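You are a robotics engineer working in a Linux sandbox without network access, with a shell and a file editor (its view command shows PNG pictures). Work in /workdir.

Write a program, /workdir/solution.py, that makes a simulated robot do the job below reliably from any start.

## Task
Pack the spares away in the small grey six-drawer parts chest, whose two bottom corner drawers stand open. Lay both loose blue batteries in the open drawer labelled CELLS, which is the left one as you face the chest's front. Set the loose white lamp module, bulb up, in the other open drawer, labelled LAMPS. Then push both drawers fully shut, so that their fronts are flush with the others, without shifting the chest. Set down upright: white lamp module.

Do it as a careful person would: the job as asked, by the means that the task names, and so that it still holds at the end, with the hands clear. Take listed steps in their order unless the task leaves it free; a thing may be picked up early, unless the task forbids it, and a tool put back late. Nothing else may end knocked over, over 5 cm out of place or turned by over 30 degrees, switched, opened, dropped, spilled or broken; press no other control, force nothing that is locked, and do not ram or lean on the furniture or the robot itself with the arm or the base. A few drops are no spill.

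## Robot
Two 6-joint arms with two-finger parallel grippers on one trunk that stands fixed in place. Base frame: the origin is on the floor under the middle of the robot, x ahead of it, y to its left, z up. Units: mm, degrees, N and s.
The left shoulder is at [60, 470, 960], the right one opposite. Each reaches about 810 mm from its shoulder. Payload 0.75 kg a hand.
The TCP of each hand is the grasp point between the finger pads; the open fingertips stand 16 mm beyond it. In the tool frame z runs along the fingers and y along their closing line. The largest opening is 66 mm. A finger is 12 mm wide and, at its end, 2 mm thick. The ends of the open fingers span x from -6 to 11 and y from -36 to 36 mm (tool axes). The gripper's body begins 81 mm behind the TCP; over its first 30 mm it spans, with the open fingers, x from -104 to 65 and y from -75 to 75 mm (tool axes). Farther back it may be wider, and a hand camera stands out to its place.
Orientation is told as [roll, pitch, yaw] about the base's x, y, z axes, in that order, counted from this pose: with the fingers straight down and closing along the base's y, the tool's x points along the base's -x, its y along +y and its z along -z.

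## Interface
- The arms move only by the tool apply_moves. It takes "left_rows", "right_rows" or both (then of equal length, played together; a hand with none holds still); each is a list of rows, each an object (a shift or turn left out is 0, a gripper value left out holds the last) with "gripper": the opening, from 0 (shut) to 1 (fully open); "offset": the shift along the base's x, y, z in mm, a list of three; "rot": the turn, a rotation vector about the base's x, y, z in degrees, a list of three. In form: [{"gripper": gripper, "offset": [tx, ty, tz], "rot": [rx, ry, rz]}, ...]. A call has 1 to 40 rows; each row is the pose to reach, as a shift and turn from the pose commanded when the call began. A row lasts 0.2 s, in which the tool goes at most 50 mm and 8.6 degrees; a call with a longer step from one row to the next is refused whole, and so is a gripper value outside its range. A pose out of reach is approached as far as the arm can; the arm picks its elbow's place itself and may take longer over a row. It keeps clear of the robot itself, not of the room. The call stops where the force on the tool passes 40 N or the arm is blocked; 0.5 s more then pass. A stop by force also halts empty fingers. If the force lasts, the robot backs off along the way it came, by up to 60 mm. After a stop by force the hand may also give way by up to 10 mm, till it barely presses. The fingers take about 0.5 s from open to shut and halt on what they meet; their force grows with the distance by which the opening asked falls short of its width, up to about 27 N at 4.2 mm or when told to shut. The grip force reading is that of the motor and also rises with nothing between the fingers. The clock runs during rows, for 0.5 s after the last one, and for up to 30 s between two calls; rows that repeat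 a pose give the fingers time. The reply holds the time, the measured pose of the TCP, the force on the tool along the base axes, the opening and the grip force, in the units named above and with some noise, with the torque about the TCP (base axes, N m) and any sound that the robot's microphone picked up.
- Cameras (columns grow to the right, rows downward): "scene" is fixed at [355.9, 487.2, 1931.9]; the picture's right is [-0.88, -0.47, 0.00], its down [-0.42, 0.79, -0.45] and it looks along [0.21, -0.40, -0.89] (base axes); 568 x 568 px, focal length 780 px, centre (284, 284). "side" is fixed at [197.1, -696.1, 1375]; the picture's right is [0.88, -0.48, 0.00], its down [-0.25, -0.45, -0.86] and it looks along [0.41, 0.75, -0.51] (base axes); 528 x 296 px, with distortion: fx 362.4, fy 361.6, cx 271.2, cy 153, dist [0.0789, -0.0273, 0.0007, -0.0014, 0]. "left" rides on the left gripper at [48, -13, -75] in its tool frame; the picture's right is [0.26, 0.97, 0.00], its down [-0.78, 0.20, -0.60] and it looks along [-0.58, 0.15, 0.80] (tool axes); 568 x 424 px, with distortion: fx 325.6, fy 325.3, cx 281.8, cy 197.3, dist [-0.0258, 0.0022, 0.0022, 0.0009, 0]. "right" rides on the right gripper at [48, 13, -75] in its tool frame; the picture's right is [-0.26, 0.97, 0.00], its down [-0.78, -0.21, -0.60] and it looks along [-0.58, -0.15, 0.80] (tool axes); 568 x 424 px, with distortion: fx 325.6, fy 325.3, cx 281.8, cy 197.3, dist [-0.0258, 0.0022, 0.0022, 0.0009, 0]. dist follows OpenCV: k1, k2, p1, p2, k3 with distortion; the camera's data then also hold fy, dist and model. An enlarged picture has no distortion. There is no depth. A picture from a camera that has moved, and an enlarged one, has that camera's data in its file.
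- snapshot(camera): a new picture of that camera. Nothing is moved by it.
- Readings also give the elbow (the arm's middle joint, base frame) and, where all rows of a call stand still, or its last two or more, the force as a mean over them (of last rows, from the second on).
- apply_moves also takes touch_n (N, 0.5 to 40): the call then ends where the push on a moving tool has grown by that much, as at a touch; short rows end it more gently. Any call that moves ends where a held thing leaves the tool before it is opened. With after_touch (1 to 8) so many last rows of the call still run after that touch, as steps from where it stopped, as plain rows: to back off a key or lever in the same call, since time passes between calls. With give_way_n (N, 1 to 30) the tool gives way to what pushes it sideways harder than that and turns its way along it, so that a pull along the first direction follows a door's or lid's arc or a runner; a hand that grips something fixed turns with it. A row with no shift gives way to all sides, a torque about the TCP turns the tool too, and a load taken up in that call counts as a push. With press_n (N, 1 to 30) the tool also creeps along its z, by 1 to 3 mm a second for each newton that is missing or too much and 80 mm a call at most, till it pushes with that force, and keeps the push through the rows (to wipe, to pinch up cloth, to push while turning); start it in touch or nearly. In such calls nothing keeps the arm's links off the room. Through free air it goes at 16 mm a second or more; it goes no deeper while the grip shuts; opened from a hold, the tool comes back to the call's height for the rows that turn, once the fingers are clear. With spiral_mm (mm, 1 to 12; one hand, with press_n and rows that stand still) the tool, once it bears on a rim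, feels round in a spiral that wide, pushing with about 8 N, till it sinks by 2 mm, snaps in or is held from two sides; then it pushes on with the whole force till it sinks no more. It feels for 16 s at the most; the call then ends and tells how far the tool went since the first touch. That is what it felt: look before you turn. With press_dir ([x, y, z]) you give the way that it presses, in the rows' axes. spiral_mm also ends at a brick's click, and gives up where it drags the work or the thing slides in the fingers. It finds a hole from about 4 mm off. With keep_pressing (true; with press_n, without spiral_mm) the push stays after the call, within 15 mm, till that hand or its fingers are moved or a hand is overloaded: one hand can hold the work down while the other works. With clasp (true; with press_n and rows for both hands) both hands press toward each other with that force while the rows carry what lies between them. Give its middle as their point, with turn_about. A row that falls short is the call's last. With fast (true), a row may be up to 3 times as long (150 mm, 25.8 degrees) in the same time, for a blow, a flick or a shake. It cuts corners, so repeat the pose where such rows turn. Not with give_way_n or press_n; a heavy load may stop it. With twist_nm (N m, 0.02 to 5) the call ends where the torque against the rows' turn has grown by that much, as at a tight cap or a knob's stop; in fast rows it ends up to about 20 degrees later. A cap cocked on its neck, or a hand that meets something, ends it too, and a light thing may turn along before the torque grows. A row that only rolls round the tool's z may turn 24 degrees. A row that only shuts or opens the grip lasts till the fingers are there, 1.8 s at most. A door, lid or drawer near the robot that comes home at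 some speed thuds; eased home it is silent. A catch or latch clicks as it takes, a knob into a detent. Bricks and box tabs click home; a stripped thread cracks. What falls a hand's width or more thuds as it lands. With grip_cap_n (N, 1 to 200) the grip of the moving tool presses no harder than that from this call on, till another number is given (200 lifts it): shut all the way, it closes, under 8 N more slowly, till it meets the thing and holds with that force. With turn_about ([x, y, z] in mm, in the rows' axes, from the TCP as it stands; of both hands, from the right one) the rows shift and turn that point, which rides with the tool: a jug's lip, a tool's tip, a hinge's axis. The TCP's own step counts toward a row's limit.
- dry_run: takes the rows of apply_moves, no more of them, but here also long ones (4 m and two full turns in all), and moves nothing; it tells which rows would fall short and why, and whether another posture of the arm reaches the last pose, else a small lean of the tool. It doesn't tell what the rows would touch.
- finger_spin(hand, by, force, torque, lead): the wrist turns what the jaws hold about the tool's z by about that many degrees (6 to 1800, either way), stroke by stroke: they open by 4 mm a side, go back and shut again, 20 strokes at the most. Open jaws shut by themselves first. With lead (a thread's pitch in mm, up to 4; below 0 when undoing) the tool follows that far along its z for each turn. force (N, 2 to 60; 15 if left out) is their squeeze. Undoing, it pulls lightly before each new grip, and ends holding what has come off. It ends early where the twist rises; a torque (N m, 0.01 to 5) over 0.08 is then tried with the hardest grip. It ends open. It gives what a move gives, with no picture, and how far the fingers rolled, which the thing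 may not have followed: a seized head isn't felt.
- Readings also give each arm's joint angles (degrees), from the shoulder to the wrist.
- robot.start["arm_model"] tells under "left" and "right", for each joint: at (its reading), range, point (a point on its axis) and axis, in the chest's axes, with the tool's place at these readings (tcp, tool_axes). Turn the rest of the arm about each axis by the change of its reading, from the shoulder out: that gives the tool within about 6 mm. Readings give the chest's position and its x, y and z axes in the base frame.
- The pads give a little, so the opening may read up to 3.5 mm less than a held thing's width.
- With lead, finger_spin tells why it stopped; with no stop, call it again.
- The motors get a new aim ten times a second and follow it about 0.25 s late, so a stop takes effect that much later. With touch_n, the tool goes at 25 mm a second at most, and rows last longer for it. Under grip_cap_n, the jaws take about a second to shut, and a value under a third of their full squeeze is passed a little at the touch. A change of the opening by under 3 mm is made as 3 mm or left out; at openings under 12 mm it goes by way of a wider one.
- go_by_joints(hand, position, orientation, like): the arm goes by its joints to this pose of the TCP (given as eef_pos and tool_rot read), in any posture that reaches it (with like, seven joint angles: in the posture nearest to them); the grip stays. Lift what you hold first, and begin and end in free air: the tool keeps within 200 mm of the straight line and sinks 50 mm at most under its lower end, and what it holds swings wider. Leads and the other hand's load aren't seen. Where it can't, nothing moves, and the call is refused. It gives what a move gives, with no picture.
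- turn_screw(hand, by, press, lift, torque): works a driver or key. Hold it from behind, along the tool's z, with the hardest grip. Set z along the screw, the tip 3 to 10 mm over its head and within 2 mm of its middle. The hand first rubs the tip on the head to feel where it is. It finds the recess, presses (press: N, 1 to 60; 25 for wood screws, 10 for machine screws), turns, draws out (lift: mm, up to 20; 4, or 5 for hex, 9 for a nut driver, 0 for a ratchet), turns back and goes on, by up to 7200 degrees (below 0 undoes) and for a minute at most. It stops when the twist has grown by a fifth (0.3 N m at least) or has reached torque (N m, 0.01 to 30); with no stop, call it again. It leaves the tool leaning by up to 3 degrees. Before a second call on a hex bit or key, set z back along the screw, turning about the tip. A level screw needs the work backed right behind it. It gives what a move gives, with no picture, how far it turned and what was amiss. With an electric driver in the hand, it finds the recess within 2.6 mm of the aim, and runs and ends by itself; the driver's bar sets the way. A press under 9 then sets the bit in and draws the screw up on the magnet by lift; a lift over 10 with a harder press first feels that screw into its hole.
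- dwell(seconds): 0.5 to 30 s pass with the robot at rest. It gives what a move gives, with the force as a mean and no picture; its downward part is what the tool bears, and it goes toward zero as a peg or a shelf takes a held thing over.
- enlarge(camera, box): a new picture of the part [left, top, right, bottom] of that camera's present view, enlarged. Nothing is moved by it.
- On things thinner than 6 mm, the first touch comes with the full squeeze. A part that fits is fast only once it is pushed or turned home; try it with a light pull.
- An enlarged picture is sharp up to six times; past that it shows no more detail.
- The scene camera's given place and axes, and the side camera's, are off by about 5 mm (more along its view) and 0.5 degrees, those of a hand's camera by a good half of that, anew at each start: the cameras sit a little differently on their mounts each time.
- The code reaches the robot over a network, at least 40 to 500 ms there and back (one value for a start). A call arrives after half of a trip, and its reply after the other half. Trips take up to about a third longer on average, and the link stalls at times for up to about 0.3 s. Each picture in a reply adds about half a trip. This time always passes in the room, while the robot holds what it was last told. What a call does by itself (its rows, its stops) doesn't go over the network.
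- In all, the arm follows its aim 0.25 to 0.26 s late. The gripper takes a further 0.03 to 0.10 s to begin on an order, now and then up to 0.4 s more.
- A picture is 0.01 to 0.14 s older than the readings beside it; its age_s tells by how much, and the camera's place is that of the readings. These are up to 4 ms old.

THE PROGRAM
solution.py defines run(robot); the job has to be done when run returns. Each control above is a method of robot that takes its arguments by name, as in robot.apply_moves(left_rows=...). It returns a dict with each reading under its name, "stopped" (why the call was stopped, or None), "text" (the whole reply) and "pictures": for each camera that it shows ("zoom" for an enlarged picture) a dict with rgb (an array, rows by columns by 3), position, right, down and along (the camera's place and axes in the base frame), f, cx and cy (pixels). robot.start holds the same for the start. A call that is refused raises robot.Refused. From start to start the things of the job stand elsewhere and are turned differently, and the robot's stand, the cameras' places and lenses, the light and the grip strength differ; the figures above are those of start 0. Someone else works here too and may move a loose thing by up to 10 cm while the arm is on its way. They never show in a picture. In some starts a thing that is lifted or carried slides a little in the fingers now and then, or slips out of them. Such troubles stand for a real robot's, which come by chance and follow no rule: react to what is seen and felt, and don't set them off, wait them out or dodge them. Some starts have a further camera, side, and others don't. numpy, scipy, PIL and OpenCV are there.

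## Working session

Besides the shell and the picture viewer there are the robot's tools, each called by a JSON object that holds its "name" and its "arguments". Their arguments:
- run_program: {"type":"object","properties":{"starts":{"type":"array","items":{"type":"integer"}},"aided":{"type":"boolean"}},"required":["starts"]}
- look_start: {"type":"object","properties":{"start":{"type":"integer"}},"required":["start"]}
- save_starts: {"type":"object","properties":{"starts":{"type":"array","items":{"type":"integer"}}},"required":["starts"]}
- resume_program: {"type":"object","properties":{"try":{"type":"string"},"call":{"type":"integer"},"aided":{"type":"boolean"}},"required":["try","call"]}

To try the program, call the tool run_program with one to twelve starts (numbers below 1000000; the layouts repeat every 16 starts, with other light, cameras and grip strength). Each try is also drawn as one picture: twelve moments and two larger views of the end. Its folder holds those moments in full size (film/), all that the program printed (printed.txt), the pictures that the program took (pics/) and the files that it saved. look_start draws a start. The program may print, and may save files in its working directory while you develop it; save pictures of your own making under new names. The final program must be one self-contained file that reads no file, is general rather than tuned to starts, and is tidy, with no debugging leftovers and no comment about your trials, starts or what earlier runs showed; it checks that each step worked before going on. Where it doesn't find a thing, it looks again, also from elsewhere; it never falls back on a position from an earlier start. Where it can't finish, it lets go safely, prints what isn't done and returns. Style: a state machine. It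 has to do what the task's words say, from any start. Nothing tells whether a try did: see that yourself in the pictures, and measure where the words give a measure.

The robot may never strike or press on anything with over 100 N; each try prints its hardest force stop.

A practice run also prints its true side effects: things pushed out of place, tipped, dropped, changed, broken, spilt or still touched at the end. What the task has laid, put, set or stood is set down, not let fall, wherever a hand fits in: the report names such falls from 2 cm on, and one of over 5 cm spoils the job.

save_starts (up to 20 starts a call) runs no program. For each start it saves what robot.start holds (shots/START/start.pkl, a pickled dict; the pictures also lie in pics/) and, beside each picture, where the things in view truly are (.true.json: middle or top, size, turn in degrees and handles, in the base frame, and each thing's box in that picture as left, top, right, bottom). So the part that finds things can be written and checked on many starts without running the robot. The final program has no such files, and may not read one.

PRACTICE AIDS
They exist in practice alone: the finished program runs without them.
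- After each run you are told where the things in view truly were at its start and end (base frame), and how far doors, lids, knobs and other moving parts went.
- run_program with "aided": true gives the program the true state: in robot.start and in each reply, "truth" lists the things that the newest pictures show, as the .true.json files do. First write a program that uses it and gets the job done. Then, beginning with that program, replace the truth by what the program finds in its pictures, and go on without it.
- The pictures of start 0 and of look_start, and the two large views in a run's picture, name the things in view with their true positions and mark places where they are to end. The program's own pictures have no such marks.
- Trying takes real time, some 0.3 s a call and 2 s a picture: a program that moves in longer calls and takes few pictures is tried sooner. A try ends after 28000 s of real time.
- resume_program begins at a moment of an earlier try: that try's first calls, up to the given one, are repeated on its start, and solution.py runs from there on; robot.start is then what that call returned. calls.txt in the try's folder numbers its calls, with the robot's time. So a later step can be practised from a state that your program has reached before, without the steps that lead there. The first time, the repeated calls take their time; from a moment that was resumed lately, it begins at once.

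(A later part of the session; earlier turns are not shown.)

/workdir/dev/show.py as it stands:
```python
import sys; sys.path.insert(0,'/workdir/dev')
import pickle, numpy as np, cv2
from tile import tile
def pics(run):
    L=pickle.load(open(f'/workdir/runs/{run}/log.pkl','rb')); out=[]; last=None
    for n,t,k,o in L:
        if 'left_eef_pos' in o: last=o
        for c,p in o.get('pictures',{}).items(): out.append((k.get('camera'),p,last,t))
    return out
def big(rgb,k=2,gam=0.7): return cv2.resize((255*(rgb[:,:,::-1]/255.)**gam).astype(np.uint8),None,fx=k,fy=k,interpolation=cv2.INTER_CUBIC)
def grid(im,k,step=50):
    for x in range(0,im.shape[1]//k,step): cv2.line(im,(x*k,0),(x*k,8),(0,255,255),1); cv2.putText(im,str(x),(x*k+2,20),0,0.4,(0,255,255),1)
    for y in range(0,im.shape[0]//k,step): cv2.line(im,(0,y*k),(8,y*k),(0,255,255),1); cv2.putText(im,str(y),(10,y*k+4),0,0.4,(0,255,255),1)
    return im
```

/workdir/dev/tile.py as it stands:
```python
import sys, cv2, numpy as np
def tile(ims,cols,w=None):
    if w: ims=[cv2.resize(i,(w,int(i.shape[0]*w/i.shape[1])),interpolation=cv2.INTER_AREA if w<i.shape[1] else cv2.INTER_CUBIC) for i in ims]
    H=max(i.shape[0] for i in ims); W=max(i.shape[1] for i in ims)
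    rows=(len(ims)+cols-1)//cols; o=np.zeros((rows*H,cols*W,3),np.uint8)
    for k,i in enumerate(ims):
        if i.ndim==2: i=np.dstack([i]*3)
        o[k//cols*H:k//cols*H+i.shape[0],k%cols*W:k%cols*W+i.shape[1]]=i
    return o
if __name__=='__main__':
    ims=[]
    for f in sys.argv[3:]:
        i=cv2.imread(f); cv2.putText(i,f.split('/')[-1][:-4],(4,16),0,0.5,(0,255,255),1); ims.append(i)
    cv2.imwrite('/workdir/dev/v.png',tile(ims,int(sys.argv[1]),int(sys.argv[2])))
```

```bash
cd /workdir; cat src/b_models.py; cat src/c_vision.py
```

```text
# ------------------------------------------------------------------ edge models

class Edges:
    """Points on a thing's edges, each with its direction and, if known, its lighter side."""

    def __init__(self, spacing):
        self.spacing = spacing
        self.rows = np.zeros((0, 3, 3))

    def add(self, points, tangents, light):
        rows = np.stack(np.broadcast_arrays(points, unit(tangents), np.asarray(light, float)), 1)
        self.rows = np.concatenate([self.rows, rows])

    def line(self, a, b, light=(0, 0, 0), density=1.0):
        a, b = np.array(a, float), np.array(b, float)
        count = max(2, round(density * np.linalg.norm(b - a) / self.spacing))
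        self.add(a + np.outer((np.arange(count) + 0.5) / count, b - a), b - a, light)

    def arc(self, centre, u, v, radius, span=(0, 360), lighter=0):
        """A circle's arc from u toward v; lighter is 1 outside, -1 inside, 0 unknown."""
        count = max(4, round(np.radians(span[1] - span[0]) * radius / self.spacing))
        angle = np.radians(span[0] + (np.arange(count) + 0.5) / count * (span[1] - span[0]))
        cos, sin = np.cos(angle)[:, None], np.sin(angle)[:, None]
        outward = cos * u + sin * v
        self.add(centre + radius * outward, cos * v - sin * u, lighter * outward)

    def panel(self, x, y, half_width, bottom, top, lighter=0):
        """A rectangle parallel to the chest's front; lighter is 1 if its inside is."""
        for s, z in ((1, bottom), (-1, top)):
            self.line((x, y - half_width, z), (x, y + half_width, z), s * lighter * Z_AXIS)
            side = y - s * half_width
            self.line((x, side, bottom), (x, side, top), s * lighter * Y_AXIS)

    def seen_from(self, eye, boxes):
        return self.rows[~hidden(self.rows[:, 0], eye, boxes)]


def add_drawer(edges, y, z, out):
    face, half = -out - FRONT_PROUD, DRAWER_HALF_WIDTH
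    edges.panel(face, y, half, z + DRAWER_BOTTOM, z + FRONT_TOP, lighter=int(out < 2))
    edges.panel(face, y, LABEL_HALF_WIDTH, z + LABEL_BOTTOM, z + LABEL_TOP)
    if out >= 2:
        back = face + FRONT_THICKNESS
        edges.line((back, y - half, FRONT_TOP), (back, y + half, FRONT_TOP), -X_AXIS)
    if out >= 15:
        for s in (-1, 1):
            for wall, light in ((half, -s), (half - DRAWER_WALL, s)):
                edges.line((face + 5, y + s * wall, DRAWER_RIM), (-3, y + s * wall, DRAWER_RIM),
                           light * Y_AXIS)


def chest_model(drawers, blockers=None):
    """The carcass, the four shut drawers and those corner drawers that are named."""
    edges = Edges(5.0)
    half, top = CHEST_HALF_WIDTH, CHEST_HEIGHT
    for x in (0, CHEST_DEPTH):
        edges.line((x, -half, top), (x, half, top))
    for y in (-half, half):
        edges.line((0, y, top), (CHEST_DEPTH, y, top))
        for x in (0, CHEST_DEPTH):
            edges.line((x, y, 0), (x, y, top))
    add_drawer(edges, 0, 0, 0)
    for k in (-1, 0, 1):
        add_drawer(edges, k * COLUMN_PITCH, ROW_PITCH, 0)
    for name, out in drawers.items():
        add_drawer(edges, DRAWER_Y[name], 0, out)
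    boxes = chest_boxes(blockers or drawers)
    return lambda eye: edges.seen_from(eye, boxes)


def drawer_model(name, out):
    edges = Edges(3.0)
    add_drawer(edges, DRAWER_Y[name], 0, out)
    boxes = chest_boxes({name: out})
    return lambda eye: edges.seen_from(eye, boxes)


def cylinder_model(start, end, known_light):
    """The outline of a stretch of a battery, which lies along x with its grey end at +x."""
    def model(eye):
        edges = Edges(1.0)
        up = unit(eye * (0, 1, 1))
        side = np.cross(X_AXIS, up)
        limb = np.degrees(np.arccos(min(0.5, CELL_RADIUS / np.hypot(eye[1], eye[2]))))
        for angle in np.radians((-limb, limb)):
            rim = CELL_RADIUS * (np.cos(angle) * up + np.sin(angle) * side)
            edges.line(rim + start * X_AXIS, rim + end * X_AXIS, -rim * known_light, density=0.7)
        for x, inward in ((start, 1), (end, -1)):
            first = len(edges.rows)
            edges.arc(x * X_AXIS, up, side, CELL_RADIUS, (-0.85 * limb, 0.85 * limb))
            edges.rows[first:, 2] = inward * known_light * X_AXIS
        return edges.rows
    return model


sleeve_model = cylinder_model(-CELL_HALF_LENGTH, CELL_BLUE_END, True)
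cap_model = cylinder_model(CELL_BLUE_END, CELL_HALF_LENGTH, False)


def lamp_outline(z):
    a, b = LAMP_HALF_LENGTH, LAMP_HALF_WIDTH
    half = [(a, -4.9), (a, 4.9), (a - 6.1, b), (6.1 - a, b)]
    return np.array([(x, y, z) for x, y in half] + [(-x, -y, z) for x, y in half])


def lamp_model(eye):
    """The lamp module about the middle of its underside."""
    edges = Edges(1.5)
    corners = lamp_outline(LAMP_PLATE_TOP)
    for a, b in zip(corners, np.roll(corners, -1, 0)):
        edges.line(a, b, density=0.6 if np.linalg.norm(b - a) > 20 else 1.2)
    for s in (-1, 1):
        for x, light in ((21.3, -1), (21.8, 1)):
            edges.line((s * x, -7.5, 7.4), (s * x, 7.5, 7.4), s * light * X_AXIS, density=0.7)
        edges.arc(np.array([s * 28.2, 0, 7.45]), X_AXIS, Y_AXIS, 4.4)
    core = box((-5.5, 5.5), (-5.5, 5.5), (0, BULB_Z + 5))
    edges.rows = edges.seen_from(eye, [core])
    sight = unit(eye - BULB_Z * Z_AXIS)
    side = unit(np.cross(Z_AXIS, sight + 1e-6 * X_AXIS))
    steep = sight[2] > 0.85
    edges.arc(BULB_Z * Z_AXIS, np.cross(sight, side), side, BULB_RADIUS,
              (0, 360) if steep else (-110, 110))
    if not steep:
        for rim in (SOCKET_RADIUS * side, -SOCKET_RADIUS * side):
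            edges.line(rim + SOCKET_BOTTOM * Z_AXIS, rim + SOCKET_TOP * Z_AXIS)
    return edges.rows


def fingers_model(opening):
    """The outlines of the fingers' ends as their own camera sees them, in the tool frame."""
    edges = Edges(0.8)
    for side in (-1, 1):
        tip, mirror = np.array([0, side * opening / 2, FINGERTIP]), np.array([1, side, 1])
        for a, b, light, density in (((-5.1, 0, 0), (5.1, 0, 0), Z_AXIS, 2),
                                     ((-5.1, 0, 0), (-16, 3, -30), -X_AXIS, 1),
                                     ((5.1, 1.25, 0), (6.4, 5.7, -8), Y_AXIS, 1)):
            edges.line(tip + mirror * a, tip + mirror * b, mirror * light, density)
    return lambda eye: edges.rows


# ------------------------------------------------------------------ vision

Fit = namedtuple("Fit", "pose support count information")


class View:
    """A picture and the pose of its camera."""

    def __init__(self, picture):
        axes = np.array([picture[k] for k in ("right", "down", "along")], float).T
        self.pose = frame(picture["position"], Rotation.from_matrix(axes).as_matrix())
        self.focal = np.array([picture["f"], picture.get("fy", picture["f"])], float)
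        self.centre = np.array([picture["cx"], picture["cy"]], float) - 0.5
        self.lens = np.array(picture.get("dist", np.zeros(5)), float)
        rgb = np.asarray(picture["rgb"], np.float32)
        self.size = np.array(rgb.shape[1::-1])
        self.image = np.log(cv2.GaussianBlur(rgb, (0, 0), 0.7) + 20)
        self.blueness = cv2.GaussianBlur(rgb[..., 2] - rgb[..., 0], (0, 0), 0.7) / 200
        self.usable = np.zeros(rgb.shape[:2], np.uint8)
        self.usable[3:-3, 3:-3] = 1

    @property
    def eye(self):
        return self.pose[:3, 3]

    def in_blue(self):
        """The same view, in which only blue is light."""
        other = copy.copy(self)
        other.image = np.dstack([self.blueness] * 3)
        return other

    def box_round(self, point, radius):
        """The part of the picture, in the picture's own shape, that shows a ball."""
        half = np.clip(radius * self.scale(point) / self.size[1], 1 / 12, 1 / 2) * self.size
        middle = np.clip(self.project(point), half, self.size - half)
        return [int(v) for v in np.r_[middle - half, middle + half]]

    def local(self, points):
        return (np.asarray(points, float) - self.eye) @ self.pose[:3, :3]

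    def distort(self, xy):
        k1, k2, p1, p2, k3 = self.lens
        x, y = xy[..., 0], xy[..., 1]
        r = np.minimum(x * x + y * y, 3.0)
        gain = 1 + r * (k1 + r * (k2 + r * k3))
        return np.stack([x * gain + 2 * p1 * x * y + p2 * (r + 2 * x * x),
                         y * gain + p1 * (r + 2 * y * y) + 2 * p2 * x * y], -1)

    def project(self, points):
        p = self.local(points)
        return self.distort(p[..., :2] / np.maximum(p[..., 2:], 1.0)) * self.focal + self.centre

    def on_level(self, pixels, z):
        """Where the pixels' rays meet the height z."""
        seen = (np.asarray(pixels, float) - self.centre) / self.focal
        xy = seen.copy()
        for _ in range(5):
            xy += seen - self.distort(xy)
        rays = np.concatenate([xy, np.ones_like(xy[..., :1])], -1) @ self.pose[:3, :3].T
        return self.eye + rays * (z - self.eye[2]) / np.minimum(rays[..., 2:], -1e-3)

    def shows(self, pixels):
        cell = np.clip(np.rint(pixels), 0, self.size - 1).astype(int)
        return self.usable[cell[..., 1], cell[..., 0]] > 0

    def scale(self, point):
        """Pixels per millimetre at a point."""
        return self.focal[0] / max(self.local(point)[2], 20.0)

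    def block(self, points):
        """Leave out what lies behind the hull of these points."""
        points = points[self.local(points)[:, 2] > 5]
        hull = cv2.convexHull(np.clip(self.project(points), -9000, 9000).astype(np.int32))
        cv2.fillConvexPoly(self.usable, hull, 0)
        cv2.polylines(self.usable, [hull], True, 0, 9)

    def edge_offsets(self, pixels, normals, polarity, reach):
        """Offset along each normal to the likeliest edge within reach, and its weight."""
        pitch = max(0.5, reach / 16)
        steps = np.arange(-np.ceil(reach / pitch) - 3, np.ceil(reach / pitch) + 4) * pitch
        line = pixels[:, None] + steps[:, None] * normals[:, None]
        along = (normals[:, ::-1] * (1, -1))[:, None]
        profile = sum(cv2.remap(self.image, (line + k * along).astype(np.float32), None,
                                cv2.INTER_LINEAR, borderMode=cv2.BORDER_REPLICATE)
                      for k in (-1.6, 0, 1.6)) / 3
        slope = profile[:, 2:] - profile[:, :-2]
        slope = np.where(polarity[:, None] == 0, np.sqrt((slope ** 2).mean(2)),
                         slope.mean(2) * polarity[:, None])
        before, here, after = slope[:, :-2], slope[:, 1:-1], slope[:, 2:]
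        steps = steps[2:-2]
        merit = np.where((here >= before) & (here > after) & (here > 0.012),
                         here / (np.abs(here) + 0.04) * np.exp(-(steps / reach) ** 2), 0)
        pick = np.arange(len(pixels)), merit.argmax(1)
        a, b, c = before[pick], here[pick], after[pick]
        offsets = steps[pick[1]] + 0.5 * pitch * (a - c) / np.minimum(a - 2 * b + c, -1e-6)
        found = merit[pick] > 0
        return np.where(found, offsets, 0), np.where(found, b ** 2 / (b ** 2 + 0.02 ** 2), 0)


def project_edges(view, model, pose, blockers=()):
    """The model's edge points that the view shows, with pixels, normals and polarity."""
    rows = model(carry(inverse(pose), view.eye))
    points = carry(pose, rows[:, 0])
    pixels = view.project(points)
    tangent, light = (view.project(points + 0.1 * rows[:, k] @ pose[:3, :3].T) - pixels
                      for k in (1, 2))
    normals = unit(tangent)[:, ::-1] * (1, -1)
    polarity = np.sign(np.round((light * normals).sum(1), 6))
    keep = view.shows(pixels) & (view.local(points)[:, 2] > 15) & ~hidden(points, view.eye, blockers)
    return points[keep], pixels[keep], normals[keep], polarity[keep]


def edge_support(view, model, pose, blockers=()):
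    """The share of the model's visible edge points that lie on edges, and their number."""
    points, pixels, normals, polarity = project_edges(view, model, pose, blockers)
    if len(points) < 10:
        return 0.0, 0
    slack = np.clip(0.45 * view.scale(points.mean(0)), 0.9, 3.0)
    offsets, weights = view.edge_offsets(pixels, normals, polarity, 2 * slack)
    return float((weights * np.exp(-(offsets / slack) ** 4)).mean()), len(points)


def fit_edges(view, model, guess, spread, reach, pivot=None, blockers=()):
    """Move the model from its guessed pose onto the picture's edges.

    spread is the guess's uncertainty in shift and turn (about the pivot), reach how many
    pixels away the edges may lie at first.
    """
    pivot = guess[:3, 3] if pivot is None else pivot
    prior = np.diag(np.asarray(spread, float) ** -2.0)
    step, information = np.zeros(6), np.zeros((6, 6))
    for radius in np.geomspace(max(reach, 2.5), 2.0, 7):
        placed = motion(step, pivot)
        points, pixels, normals, polarity = project_edges(view, model, placed @ guess, blockers)
        if len(points) < 10:
            return Fit(guess, 0.0, 0, np.zeros((6, 6)))
        offsets, weights = view.edge_offsets(pixels, normals, polarity, radius)
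        targets = pixels + offsets[:, None] * normals
        points = carry(inverse(placed), points)
        noise = radius / 3
        for _ in range(3):
            moved = carry(motion(step, pivot), points)
            error = ((targets - view.project(moved)) * normals).sum(1)
            p = view.local(moved)
            inward = -(normals * p[:, :2]).sum(1) / p[:, 2]
            pull = (np.c_[normals, inward] * view.focal[0] / p[:, 2:]) @ view.pose[:3, :3].T
            slope = np.c_[pull, np.radians(np.cross(moved - pivot - step[:3], pull))]
            trust = weights / (1 + (error / noise) ** 2) / noise ** 2 * min(1, 40 / len(points))
            information = slope.T @ (trust[:, None] * slope)
            step += np.linalg.solve(information + prior, slope.T @ (trust * error) - prior @ step)
    pose = motion(step, pivot) @ guess
    return Fit(pose, *edge_support(view, model, pose, blockers), information)


def edge_field(image, blur):
    """Edge strength from 0 to 1 with twice the edge's angle, as two channels."""
    gx, gy = (cv2.Sobel(image, cv2.CV_32F, *d, scale=1 / 8) for d in ((1, 0), (0, 1)))
    xx, yy, xy = (gx * gx).mean(2), (gy * gy).mean(2), (gx * gy).mean(2)
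    doubled = np.dstack([xx - yy, 2 * xy]) / (xx + yy + 0.025 ** 2)[..., None]
    return cv2.GaussianBlur(doubled, (0, 0), blur)


def doubled_angle(normals):
    return np.stack([normals[:, 0] ** 2 - normals[:, 1] ** 2, 2 * normals[:, 0] * normals[:, 1]], 1)


def peaks(scores, count, apart):
    """Indices of the highest scores, no two of them near each other in the last two axes."""
    scores, found = scores.copy(), []
    for _ in range(count):
        index = np.unravel_index(scores.argmax(), scores.shape)
        found.append(index)
        scores[(...,) + tuple(slice(max(0, i - apart), i + apart + 1) for i in index[-2:])] = -np.inf
    return found


def sweep(view, model, area, level, yaws, cell, count, blockers=()):
    """The level poses within the area (x0, x1, y0, y1) where the model matches best."""
    rows = model(np.array([0, 0, 1e4]))
    rows = rows[np.abs(rows[:, 1, 2]) < 0.1]
    heights = np.round(rows[:, 0, 2])
    rim = int(np.linalg.norm(rows[:, 0, :2], axis=1).max() / cell) + 2
    xs, ys = (np.arange(a - rim * cell, b + rim * cell, cell) for a, b in (area[:2], area[2:]))
    ground = np.dstack([*np.meshgrid(xs, ys), np.zeros((len(ys), len(xs)))])
    fineness = cell * view.scale(ground.mean((0, 1)) + level * Z_AXIS)
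    image = cv2.GaussianBlur(view.image, (0, 0), max(0.1, 0.4 * (fineness - 1)))
    scores = np.zeros((len(yaws), len(ys), len(xs)), np.float32)
    for height in np.unique(heights):
        layer = rows[heights == height]
        if len(layer) < 0.05 * len(rows):
            continue
        points = ground + (level + height) * Z_AXIS
        pixels = view.project(points)
        free = ~hidden(points[::4, ::4].reshape(-1, 3), view.eye, blockers)
        free = np.kron(free.reshape(points[::4, ::4].shape[:2]), np.ones((4, 4), bool))
        usable = view.shows(pixels) & free[:len(ys), :len(xs)]
        plan = cv2.remap(image, pixels.astype(np.float32), None, cv2.INTER_LINEAR,
                         borderMode=cv2.BORDER_REPLICATE)
        strength = edge_field(plan, 0.9) * usable[..., None]
        for k, yaw in enumerate(yaws):
            axes = turn(yaw * Z_AXIS)
            spots = np.rint((layer[:, 0] @ axes.T)[:, :2] / cell).astype(int) + rim
            kernel = np.zeros((2 * rim + 1, 2 * rim + 1, 2), np.float32)
            np.add.at(kernel, (spots[:, 1], spots[:, 0]), -doubled_angle(layer[:, 1] @ axes.T))
            for c in (0, 1):
                scores[k] += cv2.filter2D(strength[..., c], -1, kernel[..., c])
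    return [flat(xs[i + rim], ys[j + rim], level, yaws[k])
            for k, j, i in peaks(scores[:, rim:-rim, rim:-rim], count, 8)]


def swings(view, model, span, count):
    """Turns of the model about the camera, up to span degrees, at which it matches best."""
    points, _, normals, _ = project_edges(view, model, np.eye(4))
    if len(points) < 10:
        return []
    strength = edge_field(view.image, 2.5) * view.usable[..., None]
    pans, rolls = np.arange(-span, span + 0.1, 0.6), np.arange(-span, span + 0.1, 1.5)
    turns = np.stack(np.meshgrid(rolls, pans, pans, indexing="ij")[::-1], -1) @ view.pose[:3, :3].T
    skip = max(1, len(points) // 250)
    rays, wanted = points[::skip] - view.eye, doubled_angle(normals[::skip])
    scores = []
    for sheet in turns:
        pixels = view.project(rays @ turn(sheet.reshape(-1, 3)).transpose(0, 2, 1) + view.eye)
        seen = cv2.remap(strength, pixels.astype(np.float32), None, cv2.INTER_LINEAR)
        scores.append((seen * wanted).sum((1, 2)).reshape(sheet.shape[:2]))
    return [motion(np.r_[0, 0, 0, turns[index]], view.eye)
            for index in peaks(np.array(scores), count, 1)]


def blue_spots(view, level, blockers=()):
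    """Rough level poses of the battery-sized blue patches in a view."""
    blueness = view.image[..., 2] - view.image[..., 0]
    blueness -= np.median(blueness)
    mask = ((blueness > 0.4) & (view.usable > 0)).astype(np.uint8)
    size = int(np.clip(4 * view.scale(view.on_level(view.size / 2, level)), 3, 15))
    joined = cv2.morphologyEx(mask, cv2.MORPH_CLOSE, np.ones((size, size), np.uint8))
    count, labels = cv2.connectedComponents(joined)
    poses = []
    for label in range(1, count):
        rows, columns = np.nonzero(labels == label)
        if len(rows) < 12 or blueness[rows, columns].max() < 0.6:
            continue
        points = view.on_level(np.c_[columns, rows], level)
        middle = points.mean(0)
        variance, axes = np.linalg.eigh(np.cov(points[:, :2].T))
        width, length = np.sqrt(12 * np.maximum(variance, 0))
        if width > 3.5 and 10 < length < 95 and not hidden(middle[None], view.eye, blockers)[0]:
            poses.append(flat(*middle, np.degrees(np.arctan2(axes[1, 1], axes[0, 1]))))
    return poses


def best(fits):
    return max(fits, key=lambda fit: fit.support, default=Fit(np.eye(4), 0.0, 0, np.zeros((6, 6))))


def find_chest(view):
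    """The chest's pose in a view from a fixed camera, in that view's frame."""
    model = chest_model({name: DRAWER_TRAVEL - 5 for name in DRAWER_Y})
    guesses = sweep(view, model, (450, 850, -300, 300), TABLE_HEIGHT, np.arange(-30, 31, 2.0), 2.5, 4)
    spread = (20, 20, 20, 0.5, 0.5, 3)
    rough = best(fit_edges(view, model, guess, spread, reach) for guess in guesses for reach in (3, 7))
    return fit_edges(view, model, rough.pose, spread, 2.5)


def find_drawer(view, name, outs):
    """How far a corner drawer stands out, from among about these amounts, and the support."""
    def merit(out):
        support, count = edge_support(view, drawer_model(name, out), np.eye(4))
        return support * min(1, count / 40)
    out = max(outs, key=merit)
    fit = fit_edges(view, drawer_model(name, out), np.eye(4), (3, 0.2, 0.2, 0.02, 0.02, 0.02), 3,
                    pivot=np.array([-out, DRAWER_Y[name], KNOB_Z]))
    return out - fit.pose[0, 3], fit.support * min(1, fit.count / 40)


def find_cells(view, area, level, blockers):
    """Fits of the batteries that lie on this level within the area."""
    fits, blue = [], view.in_blue()
    middle = (CELL_BLUE_END - CELL_HALF_LENGTH) / 2
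    for spot in blue_spots(view, level + CELL_RADIUS, blockers):
        if not within(spot, area, 15):
            continue
        scale = view.scale(spot[:3, 3])
        fit = best(fit_edges(blue, sleeve_model, spot @ flat(0, 0, 0, yaw) @ frame(-middle * X_AXIS),
                             (8, 8, 3, 1.5, 1.5, 15), 5 * scale, spot[:3, 3], blockers)
                   for yaw in (0, -20, 20))
        fit = fit_edges(blue, sleeve_model, fit.pose, (3, 3, 2, 1, 1, 5), scale, blockers=blockers)
        pose = max((fit.pose, fit.pose @ flat(2 * middle, 0, 0, 180)),
                   key=lambda end: edge_support(view, cap_model, end, blockers)[0])
        fits.append(fit._replace(pose=pose, support=fit.support * min(1, fit.count / 55)))
    return distinct(fits, 9)


def find_lamps(view, area, level, blockers, count=4):
    """Fits of what looks most like the lamp module, upright on this level within the area."""
    fits = []
    for guess in sweep(view, lamp_model, area, level, np.arange(0, 180, 6.0), 1.5, count, blockers):
        scale = view.scale(guess[:3, 3])
        fit = best(fit_edges(view, lamp_model, guess, (4, 4, 3, 1.5, 1.5, 5), reach * scale,
                             blockers=blockers) for reach in (1.5, 4))
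        fit = fit_edges(view, lamp_model, fit.pose, (3, 3, 2, 1, 1, 3), scale, blockers=blockers)
        fits.append(fit._replace(support=fit.support * min(1, fit.count / 110)))
    return distinct(fits, 15)


def within(pose, area, margin=0.0):
    x, y = pose[:2, 3]
    return area[0] - margin <= x <= area[1] + margin and area[2] - margin <= y <= area[3] + margin


def area_round(pose, radius):
    x, y = pose[:2, 3]
    return x - radius, x + radius, y - radius, y + radius


def apart(a, b):
    return np.linalg.norm(a[:2, 3] - b[:2, 3])


def distinct(fits, distance):
    """The fits by falling support, without those that repeat a better one."""
    kept = []
    for fit in sorted(fits, key=lambda fit: -fit.support):
        if all(apart(fit.pose, other.pose) > distance for other in kept):
            kept.append(fit)
    return kept
```

```bash
cd /workdir; cat dev/lib.py dev/kin.py dev/base.py; cat solution.py | head -80
```

```text
import sys, glob, pickle, json, time
sys.path.insert(0,'/workdir/dev')
for f in sorted(glob.glob('/workdir/src/*.py')): exec(compile(open(f).read(),f,'exec'))
from show import pics, big
from tile import tile
np.set_printoptions(precision=2,suppress=True,linewidth=170)
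def overlay(rgb,view,model,pose,k=1,blockers=(),im=None):
    if im is None: im=big(rgb,k)
    p,px,n,pol=project_edges(view,model,pose,blockers)
    if len(p)==0: return im
    slack=np.clip(0.45*view.scale(p.mean(0)),0.9,3.0)
    off,w=view.edge_offsets(px,n,pol,2*slack)
    for q,o,ww in zip(px,off,w): cv2.circle(im,tuple(np.round((q+.5)*k-.5).astype(int)),1,(0,255,0) if ww>0.4 and abs(o)<slack else (0,0,255),-1)
    return im
def read_pose(o,h): return frame(o[h+'_eef_pos'],Rotation.from_euler('xyz',o[h+'_tool_rot'],degrees=True).as_matrix()@FINGERS_DOWN)
def truth(i):
    th={}
    for f in glob.glob(f'/workdir/shots/{i}/pics/*.true.json'):
        for t in json.load(open(f))['things']: th[(t['name'],tuple(t.get('centre',t.get('top'))))]=t
    th=list(th.values()); d=[t for t in th if t['name']=='cells drawer'][0]['centre']
    return np.array([d[0]+40,d[1]-108,800.]),th
import numpy as np
from scipy.spatial.transform import Rotation as Rot
J=[0,1,3,4,5,6]
class Kin:
    def __init__(s,m,base):
        s.at=np.array(m['at'])[J]; s.pt=np.array(m['point'])[J]+base; s.ax=np.array(m['axis'])[J]
        s.ax/=np.linalg.norm(s.ax,axis=1)[:,None]
        s.tcp=np.array(m['tcp'])+base; s.R=Rot.from_matrix(np.array(m['tool_axes']).T).as_matrix()
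    def fk(s,q):
        R=np.eye(3);t=np.zeros(3);A=[];P=[]
        for a,p,d in zip(s.ax,s.pt,np.radians(q-s.at)):
            A.append(R@a);P.append(R@p+t)
            r=Rot.from_rotvec(a*d).as_matrix(); t=t+R@(p-r@p); R=R@r
        p=R@s.tcp+t; A=np.array(A)
        return p,R@s.R,np.vstack([np.cross(A,p-np.array(P)).T*np.pi/180,A.T])
    def ik(s,p,R,q):
        q=np.array(q,float)
        for i in range(30):
            p0,R0,Jm=s.fk(q); e=np.r_[p-p0,Rot.from_matrix(R@R0.T).as_rotvec(degrees=True)]
            d=np.linalg.solve(Jm,e); q+=d*min(1,15/max(1e-9,abs(d).max()))
            if abs(d).max()<1e-4: break
        return q
import numpy as np, cv2, pickle, time
from scipy.spatial.transform import Rotation as Rot
R0=np.diag([-1.,1,-1])
def rpy2R(r): return Rot.from_euler('xyz',r,degrees=True).as_matrix()@R0
def R2rpy(R): return Rot.from_matrix(R@R0).as_euler('xyz',degrees=True)
def proj(p,X):
    X=np.atleast_2d(np.array(X,float))-p['position']
    x=X@p['right']/(X@p['along']); y=X@p['down']/(X@p['along'])
    if 'dist' in p:
        k1,k2,p1,p2,k3=p['dist']; r=x*x+y*y; g=1+k1*r+k2*r*r+k3*r**3
        x,y=x*g+2*p1*x*y+p2*(r+2*x*x), y*g+p1*(r+2*y*y)+2*p2*x*y
    return np.c_[p['cx']+p['f']*x,p['cy']+p.get('fy',p['f'])*y]
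class B:
    def __init__(s,robot): s.r=robot; s.last=robot.start; s.log=[]
    def call(s,name,tag='',**k):
        t=time.time(); o=getattr(s.r,name)(**k)
        if 'left_eef_pos' in o: s.last=o
        s.log.append((name,tag,k,o)); return o
    def pose(s,h): return np.array(s.last[h+'_eef_pos'],float),rpy2R(s.last[h+'_tool_rot'])
    def go(s,h,p,rpy=None,grip=None,step=35,tag='',hold=0,**k):
        p0,Ra=s.pose(h); d=np.array(p,float)-p0
        rv=np.zeros(3) if rpy is None else Rot.from_matrix(rpy2R(rpy)@Ra.T).as_rotvec(degrees=True)
        n=int(max(1,np.ceil(np.linalg.norm(d)/step),np.ceil(np.linalg.norm(rv)/7)))
        rows=[dict(offset=list(d*i/n),rot=list(rv*i/n)) for i in list(range(1,n+1))+[n]*hold]
        if grip is not None: rows[0]['gripper']=grip
        o=s.call('apply_moves',tag=tag,**{h+'_rows':rows},**k)
        print(h,tag,'goal',np.round(p,1),rpy,'got',o[h+'_eef_pos'],o[h+'_tool_rot'],'F',o[h+'_ft_force'],'w',o[h+'_gripper_width'],o['stopped'],list(o.get('pictures',{})))
        return o
    def save(s): pickle.dump(s.log,open('log.pkl','wb'))
import numpy as np, cv2, pickle, time
from scipy.spatial.transform import Rotation as Rot
R0=np.diag([-1.,1,-1])
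def rpy2R(r): return Rot.from_euler('xyz',r,degrees=True).as_matrix()@R0
def R2rpy(R): return Rot.from_matrix(R@R0).as_euler('xyz',degrees=True)
def proj(p,X):
    X=np.atleast_2d(np.array(X,float))-p['position']
    x=X@p['right']/(X@p['along']); y=X@p['down']/(X@p['along'])
    if 'dist' in p:
        k1,k2,p1,p2,k3=p['dist']; r=x*x+y*y; g=1+k1*r+k2*r*r+k3*r**3
        x,y=x*g+2*p1*x*y+p2*(r+2*x*x), y*g+p1*(r+2*y*y)+2*p2*x*y
    return np.c_[p['cx']+p['f']*x,p['cy']+p.get('fy',p['f'])*y]
class B:
    def __init__(s,robot): s.r=robot; s.last=robot.start; s.log=[]
    def call(s,name,tag='',**k):
        t=time.time(); o=getattr(s.r,name)(**k)
        if 'left_eef_pos' in o: s.last=o
        s.log.append((name,tag,k,o)); return o
    def pose(s,h): return np.array(s.last[h+'_eef_pos'],float),rpy2R(s.last[h+'_tool_rot'])
    def go(s,h,p,rpy=None,grip=None,step=35,tag='',hold=0,**k):
        p0,Ra=s.pose(h); d=np.array(p,float)-p0
        rv=np.zeros(3) if rpy is None else Rot.from_matrix(rpy2R(rpy)@Ra.T).as_rotvec(degrees=True)
        n=int(max(1,np.ceil(np.linalg.norm(d)/step),np.ceil(np.linalg.norm(rv)/7)))
        rows=[dict(offset=list(d*i/n),rot=list(rv*i/n)) for i in list(range(1,n+1))+[n]*hold]
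        if grip is not None: rows[0]['gripper']=grip
        o=s.call('apply_moves',tag=tag,**{h+'_rows':rows},**k)
        if 0: print(h,tag,'goal',np.round(p,1),rpy,'got',o[h+'_eef_pos'],o[h+'_tool_rot'],'F',o[h+'_ft_force'],'w',o[h+'_gripper_width'],o['stopped'],list(o.get('pictures',{})))
        return o
    def save(s): pickle.dump(s.log,open('log.pkl','wb'))
def run(robot):
    b=B(robot); st=robot.start
    def zoom(cam,X,h,tag=''):
        p=st['pictures'][cam] if cam in('scene','side') else b.call('snapshot',camera=cam,tag=tag)['pictures'][cam]
        u,v=proj(p,X)[0]; H,W=p['rgb'].shape[:2]; g=h*H/W
        u=np.clip(u,h,W-h); v=np.clip(v,g,H-g)
        b.call('enlarge',camera=cam,tag=tag,box=[int(u-h),int(v-g),int(u+h),int(v+g)])
    b.go('left',[700,330,1000],[0,-90,0]); zoom('scene',[580,330,1000],130,'hand')
    b.go('left',[700,330,1000],[-90,0,-90][:0]+list(R2rpy(Rot.from_euler('x',90,degrees=True).as_matrix()@rpy2R([0,-90,0])))); zoom('scene',[580,330,1000],130,'hand')
    b.go('left',[700,330,1000],[0,-90,0]); b.go('left',[560,330,900],[0,-10,0])
    for g in (1,0.6,0.3):
        b.call('apply_moves',left_rows=[dict(gripper=g)]*3); b.call('enlarge',camera='left',tag='finger',box=[130,50,430,274])
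    b.go('left',[560,379,860],[0,-10,-17],grip=1); zoom('left',[573,379,807],90,'bat')
    b.go('left',[450,300,1000],[0,0,0])
    b.go('right',[450,-363,950],[0,0,0])
    Lm=np.array([560,-363,812])
    for p,r in [([540,-363,880],[0,0,0]),([530,-390,850],[0,-35,44]),([520,-330,850],[0,-35,-40]),([560,-363,880],[0,20,44])]:
        b.go('right',p,r); zoom('right',Lm,90,'lamp')
    zoom('scene',Lm,48,'lamp')
    b.go('right',[560,-300,900],[0,-10,0])
    for g in (1,0.6,0.3):
        b.call('apply_moves',right_rows=[dict(gripper=g)]*3); b.call('enlarge',camera='right',tag='finger',box=[130,50,430,274])
    b.save()
```

```bash
cd /workdir; cat dev/t_scene.py dev/show.py dev/tile.py dev/tr.py; cat dev/dim3.py; ls runs/*/ ; cat runs/004_start11/calls.txt | head -40; python3 dev/tr.py | head -120
```

```text
exec(open('/workdir/dev/lib.py').read())
for i in map(int,sys.argv[1:]):
    st=pickle.load(open(f'/workdir/shots/{i}/start.pkl','rb')); O,th=truth(i); v=View(st['pictures']['scene']); t0=time.time()
    F=find_chest(v); v.pose=inverse(F.pose)@v.pose; t1=time.time()
    dr={n:find_drawer(v,n,np.arange(0,126,1.5)) for n in DRAWER_Y}; bl=chest_boxes({n:120 for n in DRAWER_Y}); t2=time.time()
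    def err(f,n):
        e=min([(np.linalg.norm(np.array(t['centre'][:2])-O[:2]-f.pose[:2,3]),wrap(t['yaw']-yaw_of(f.pose),180)) for t in th if t['name']==n]); return '%.2f:%.0f/%.0f'%(f.support,*e)
    C=find_cells(v,(-170,260,-520,520),0,bl); L=find_lamps(v,(-170,220,-520,-150),0,bl,8)
    print(i,(F.pose[:3,3]-O).round(0),'%.1f s%.2f'%(yaw_of(F.pose),F.support),'dr',np.array(list(dr.values())).ravel().round(1),'C',*[err(f,'battery') for f in C],'L',*[err(f,'lamp module') for f in L[:3]],'t %.1f %.1f %.1f'%(t1-t0,t2-t1,time.time()-t2))
import sys; sys.path.insert(0,'/workdir/dev')
import pickle, numpy as np, cv2
from tile import tile
def pics(run):
    L=pickle.load(open(f'/workdir/runs/{run}/log.pkl','rb')); out=[]; last=None
    for n,t,k,o in L:
        if 'left_eef_pos' in o: last=o
        for c,p in o.get('pictures',{}).items(): out.append((k.get('camera'),p,last,t))
    return out
def big(rgb,k=2,gam=0.7): return cv2.resize((255*(rgb[:,:,::-1]/255.)**gam).astype(np.uint8),None,fx=k,fy=k,interpolation=cv2.INTER_CUBIC)
def grid(im,k,step=50):
    for x in range(0,im.shape[1]//k,step): cv2.line(im,(x*k,0),(x*k,8),(0,255,255),1); cv2.putText(im,str(x),(x*k+2,20),0,0.4,(0,255,255),1)
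    for y in range(0,im.shape[0]//k,step): cv2.line(im,(0,y*k),(8,y*k),(0,255,255),1); cv2.putText(im,str(y),(10,y*k+4),0,0.4,(0,255,255),1)
    return im
import sys, cv2, numpy as np
def tile(ims,cols,w=None):
    if w: ims=[cv2.resize(i,(w,int(i.shape[0]*w/i.shape[1])),interpolation=cv2.INTER_AREA if w<i.shape[1] else cv2.INTER_CUBIC) for i in ims]
    H=max(i.shape[0] for i in ims); W=max(i.shape[1] for i in ims)
    rows=(len(ims)+cols-1)//cols; o=np.zeros((rows*H,cols*W,3),np.uint8)
    for k,i in enumerate(ims):
        if i.ndim==2: i=np.dstack([i]*3)
        o[k//cols*H:k//cols*H+i.shape[0],k%cols*W:k%cols*W+i.shape[1]]=i
    return o
if __name__=='__main__':
    ims=[]
    for f in sys.argv[3:]:
        i=cv2.imread(f); cv2.putText(i,f.split('/')[-1][:-4],(4,16),0,0.5,(0,255,255),1); ims.append(i)
    cv2.imwrite('/workdir/dev/v.png',tile(ims,int(sys.argv[1]),int(sys.argv[2])))
import pickle, json, sys, glob,numpy as np
for i in map(int,sys.argv[1:]):
    s=pickle.load(open(f'shots/{i}/start.pkl','rb'))
    th={}
    for f in glob.glob(f'shots/{i}/pics/*.true.json'):
        for t in json.load(open(f))['things']:
            th[(t['name'],tuple(t.get('centre',t.get('top'))))]=t
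    print('==',i,'L',s['left_eef_pos'],'R',s['right_eef_pos'],'chest',s['chest position'],'cam',s['pictures']['scene']['position'],s['pictures']['scene']['f'], 'side' in s['pictures'])
    for k in sorted(th):
        t=th[k]
        if 'inside' in k[0] and 'lamps' in k[0]: continue
        print('   ',k[0],k[1],t.get('yaw',''),t.get('size',''),t.get('now',''),t.get('handles',''))
exec(open('/workdir/dev/lib.py').read())
from scipy.optimize import least_squares
def bundle(items,make,d0,names,spread,sd=2,rs=(6,4,3,3,2.5,2.5)):
    d=np.array(d0,float); xs=np.zeros((len(items),6))
    for r in rs:
        M=[]
        for (v,T,a),x in zip(items,xs):
            pose=motion(x,T[:3,3])@T; eye=carry(inverse(pose),v.eye); rows=make(d,a,eye)
            pts=carry(pose,rows[:,0]); px=v.project(pts); t,l=(v.project(pts+.1*rows[:,k]@pose[:3,:3].T)-px for k in (1,2)); n=unit(t)[:,::-1]*(1,-1); pol=np.sign(np.round((l*n).sum(1),6))
            off,w=v.edge_offsets(px,n,pol,r); M.append((eye,px+off[:,None]*n,n,w*v.shows(px)))
        def res(z):
            o=[]
            for (v,T,a),x,(eye,u,n,w) in zip(items,z[len(d):].reshape(-1,6),M):
                o+=[w*((v.project(carry(motion(x,T[:3,3])@T,make(z[:len(d)],a,eye)[:,0]))-u)*n).sum(1)/.7,x/spread]
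            return np.concatenate(o+[(z[:len(d)]-d0)/sd])
        z=least_squares(res,np.r_[d,xs.ravel()],loss='cauchy',max_nfev=6).x; d=z[:len(d)]; xs=z[len(d):].reshape(-1,6)
    print(dict(zip(names,d.round(3).tolist()))); return d,[motion(x,T[:3,3])@T for (v,T,a),x in zip(items,xs)]
class E2(Edges):
    def ln(s,a,b,n,light=(0,0,0)):
        a,b=np.array(a,float),np.array(b,float); s.add(a+np.outer((np.arange(n)+.5)/n,b-a),b-a,light)
    def ar(s,c,u,v,r,n,span=(0,360)):
        an=np.radians(span[0]+(np.arange(n)+.5)/n*(span[1]-span[0])); co,si=np.cos(an)[:,None],np.sin(an)[:,None]; s.add(np.array(c)+r*(co*u+si*v),co*v-si*u,np.zeros(3))
if __name__=='__main__':
    P5=pics('005_start2'); P2=pics('002_start10'); P4=pics('004_start11')
    ims=[]
    # lamp
    items=[];rg=[]
    for c,p,o,t in [x for x in P5 if x[3]=='lamp' and 'dist' not in x[1]]+[P2[0],P2[4]]:
        v=View(p); ctr=(560,-363) if t=='lamp' else (629,-328)
        t0=time.time(); C=sweep(v,lamp_model,(ctr[0]-40,ctr[0]+40,ctr[1]-40,ctr[1]+40),800,np.arange(0,180,7.5),1.5,3)
        F=max([fit_edges(v,lamp_model,shifted(g,(0,0,0)),(8,8,8,3,3,8),4*v.scale(g[:3,3])) for g in C],key=lambda f:f.support)
        F=fit_edges(v,lamp_model,F.pose,(8,8,8,3,3,8),2*v.scale(F.pose[:3,3]))
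        print(F.pose[:3,3],yaw_of(F.pose).round(1),round(F.support,2),F.count,round(time.time()-t0,2)); items.append((v,F.pose,None)); rg.append(p['rgb'])
    def lamp(d,a,eye):
        W,cx,cy,h,lx,lw,sx,sr,sz,br,bz,kr,cr,cz,hl=d; e=E2(1); L=39
        half=[(L,-cy),(L,cy),(cx,W),(-cx,W)]; C=np.array([(x,y,h) for x,y in half]+[(-x,-y,h) for x,y in half])
        for k,(p,q) in enumerate(zip(C,np.roll(C,-1,0))): e.ln(p,q,20 if k%4==2 else 6)
        for s in (-1,1):
            for l in (-1,1): e.ln((s*(lx+l*lw),-7,hl),(s*(lx+l*lw),7,hl),8,s*l*X_AXIS)
            e.ar((s*sx,0,sz),X_AXIS,Y_AXIS,sr,16)
        sight=unit(eye-26*Z_AXIS); side=unit(np.cross(Z_AXIS,sight)); e.ar((0,0,bz),np.cross(sight,side),side,br,20,(-110,110))
        e.ar((0,0,cz),np.cross(side,Z_AXIS),side,cr,16,(-100,100))
        if sight[2]<.85:
            for s in (-1,1): e.ln(s*kr*side+14*Z_AXIS,s*kr*side+18*Z_AXIS,6)
        return e.rows
    d,Ts=bundle(items,lamp,[11,32.6,4.6,7,20,.3,28,4.5,7.8,6.3,26.5,6,8,12,7.5],'W cx cy h lx lw sx sr sz br bz kr cr cz hl'.split(),np.array([9,9,9,9,9,9.]),rs=(8,6,5,4,3,3,2.5))
    for (v,_,_),T,r in zip(items,Ts,rg): ims.append(overlay(r,v,lambda eye:lamp(d,None,eye),T)[:424]); print(T[:3,3],end=' ')
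    cv2.imwrite('dev/v.png',tile(ims[:6],3))
runs/002_start10/:
calls.txt
film
film.png
log.pkl
pics
printed.txt
solution.py

runs/003_start11/:
calls.txt
film
film.png
pics
printed.txt
solution.py

runs/004_start11/:
calls.txt
film
film.png
log.pkl
pics
printed.txt
solution.py

runs/005_start2/:
calls.txt
film
film.png
log.pkl
pics
printed.txt
solution.py
1 0.1 s enlarge
2 0.2 s enlarge
3 0.3 s enlarge
4 0.5 s enlarge
5 0.6 s enlarge
6 0.7 s enlarge
7 2.5 s apply_moves
8 4.1 s apply_moves
9 4.2 s snapshot
10 5.4 s apply_moves
11 5.5 s snapshot
12 6.7 s apply_moves
13 6.8 s snapshot
14 9.1 s apply_moves
15 9.2 s snapshot
16 11.2 s apply_moves
17 11.3 s snapshot
18 12.3 s apply_moves
19 12.4 s snapshot
20 13.8 s apply_moves
21 13.9 s snapshot
22 17.1 s apply_moves
23 17.2 s snapshot
24 20.5 s apply_moves
25 20.5 s snapshot
26 23.0 s apply_moves
27 23.1 s snapshot
28 25.5 s apply_moves
29 26.9 s apply_moves
30 26.9 s snapshot
31 28.4 s apply_moves
32 28.4 s snapshot
33 29.9 s apply_moves
34 29.9 s snapshot
35 31.4 s apply_moves
36 32.1 s apply_moves
37 32.9 s apply_moves
38 33.7 s apply_moves
39 34.5 s apply_moves
40 35.2 s apply_moves
```

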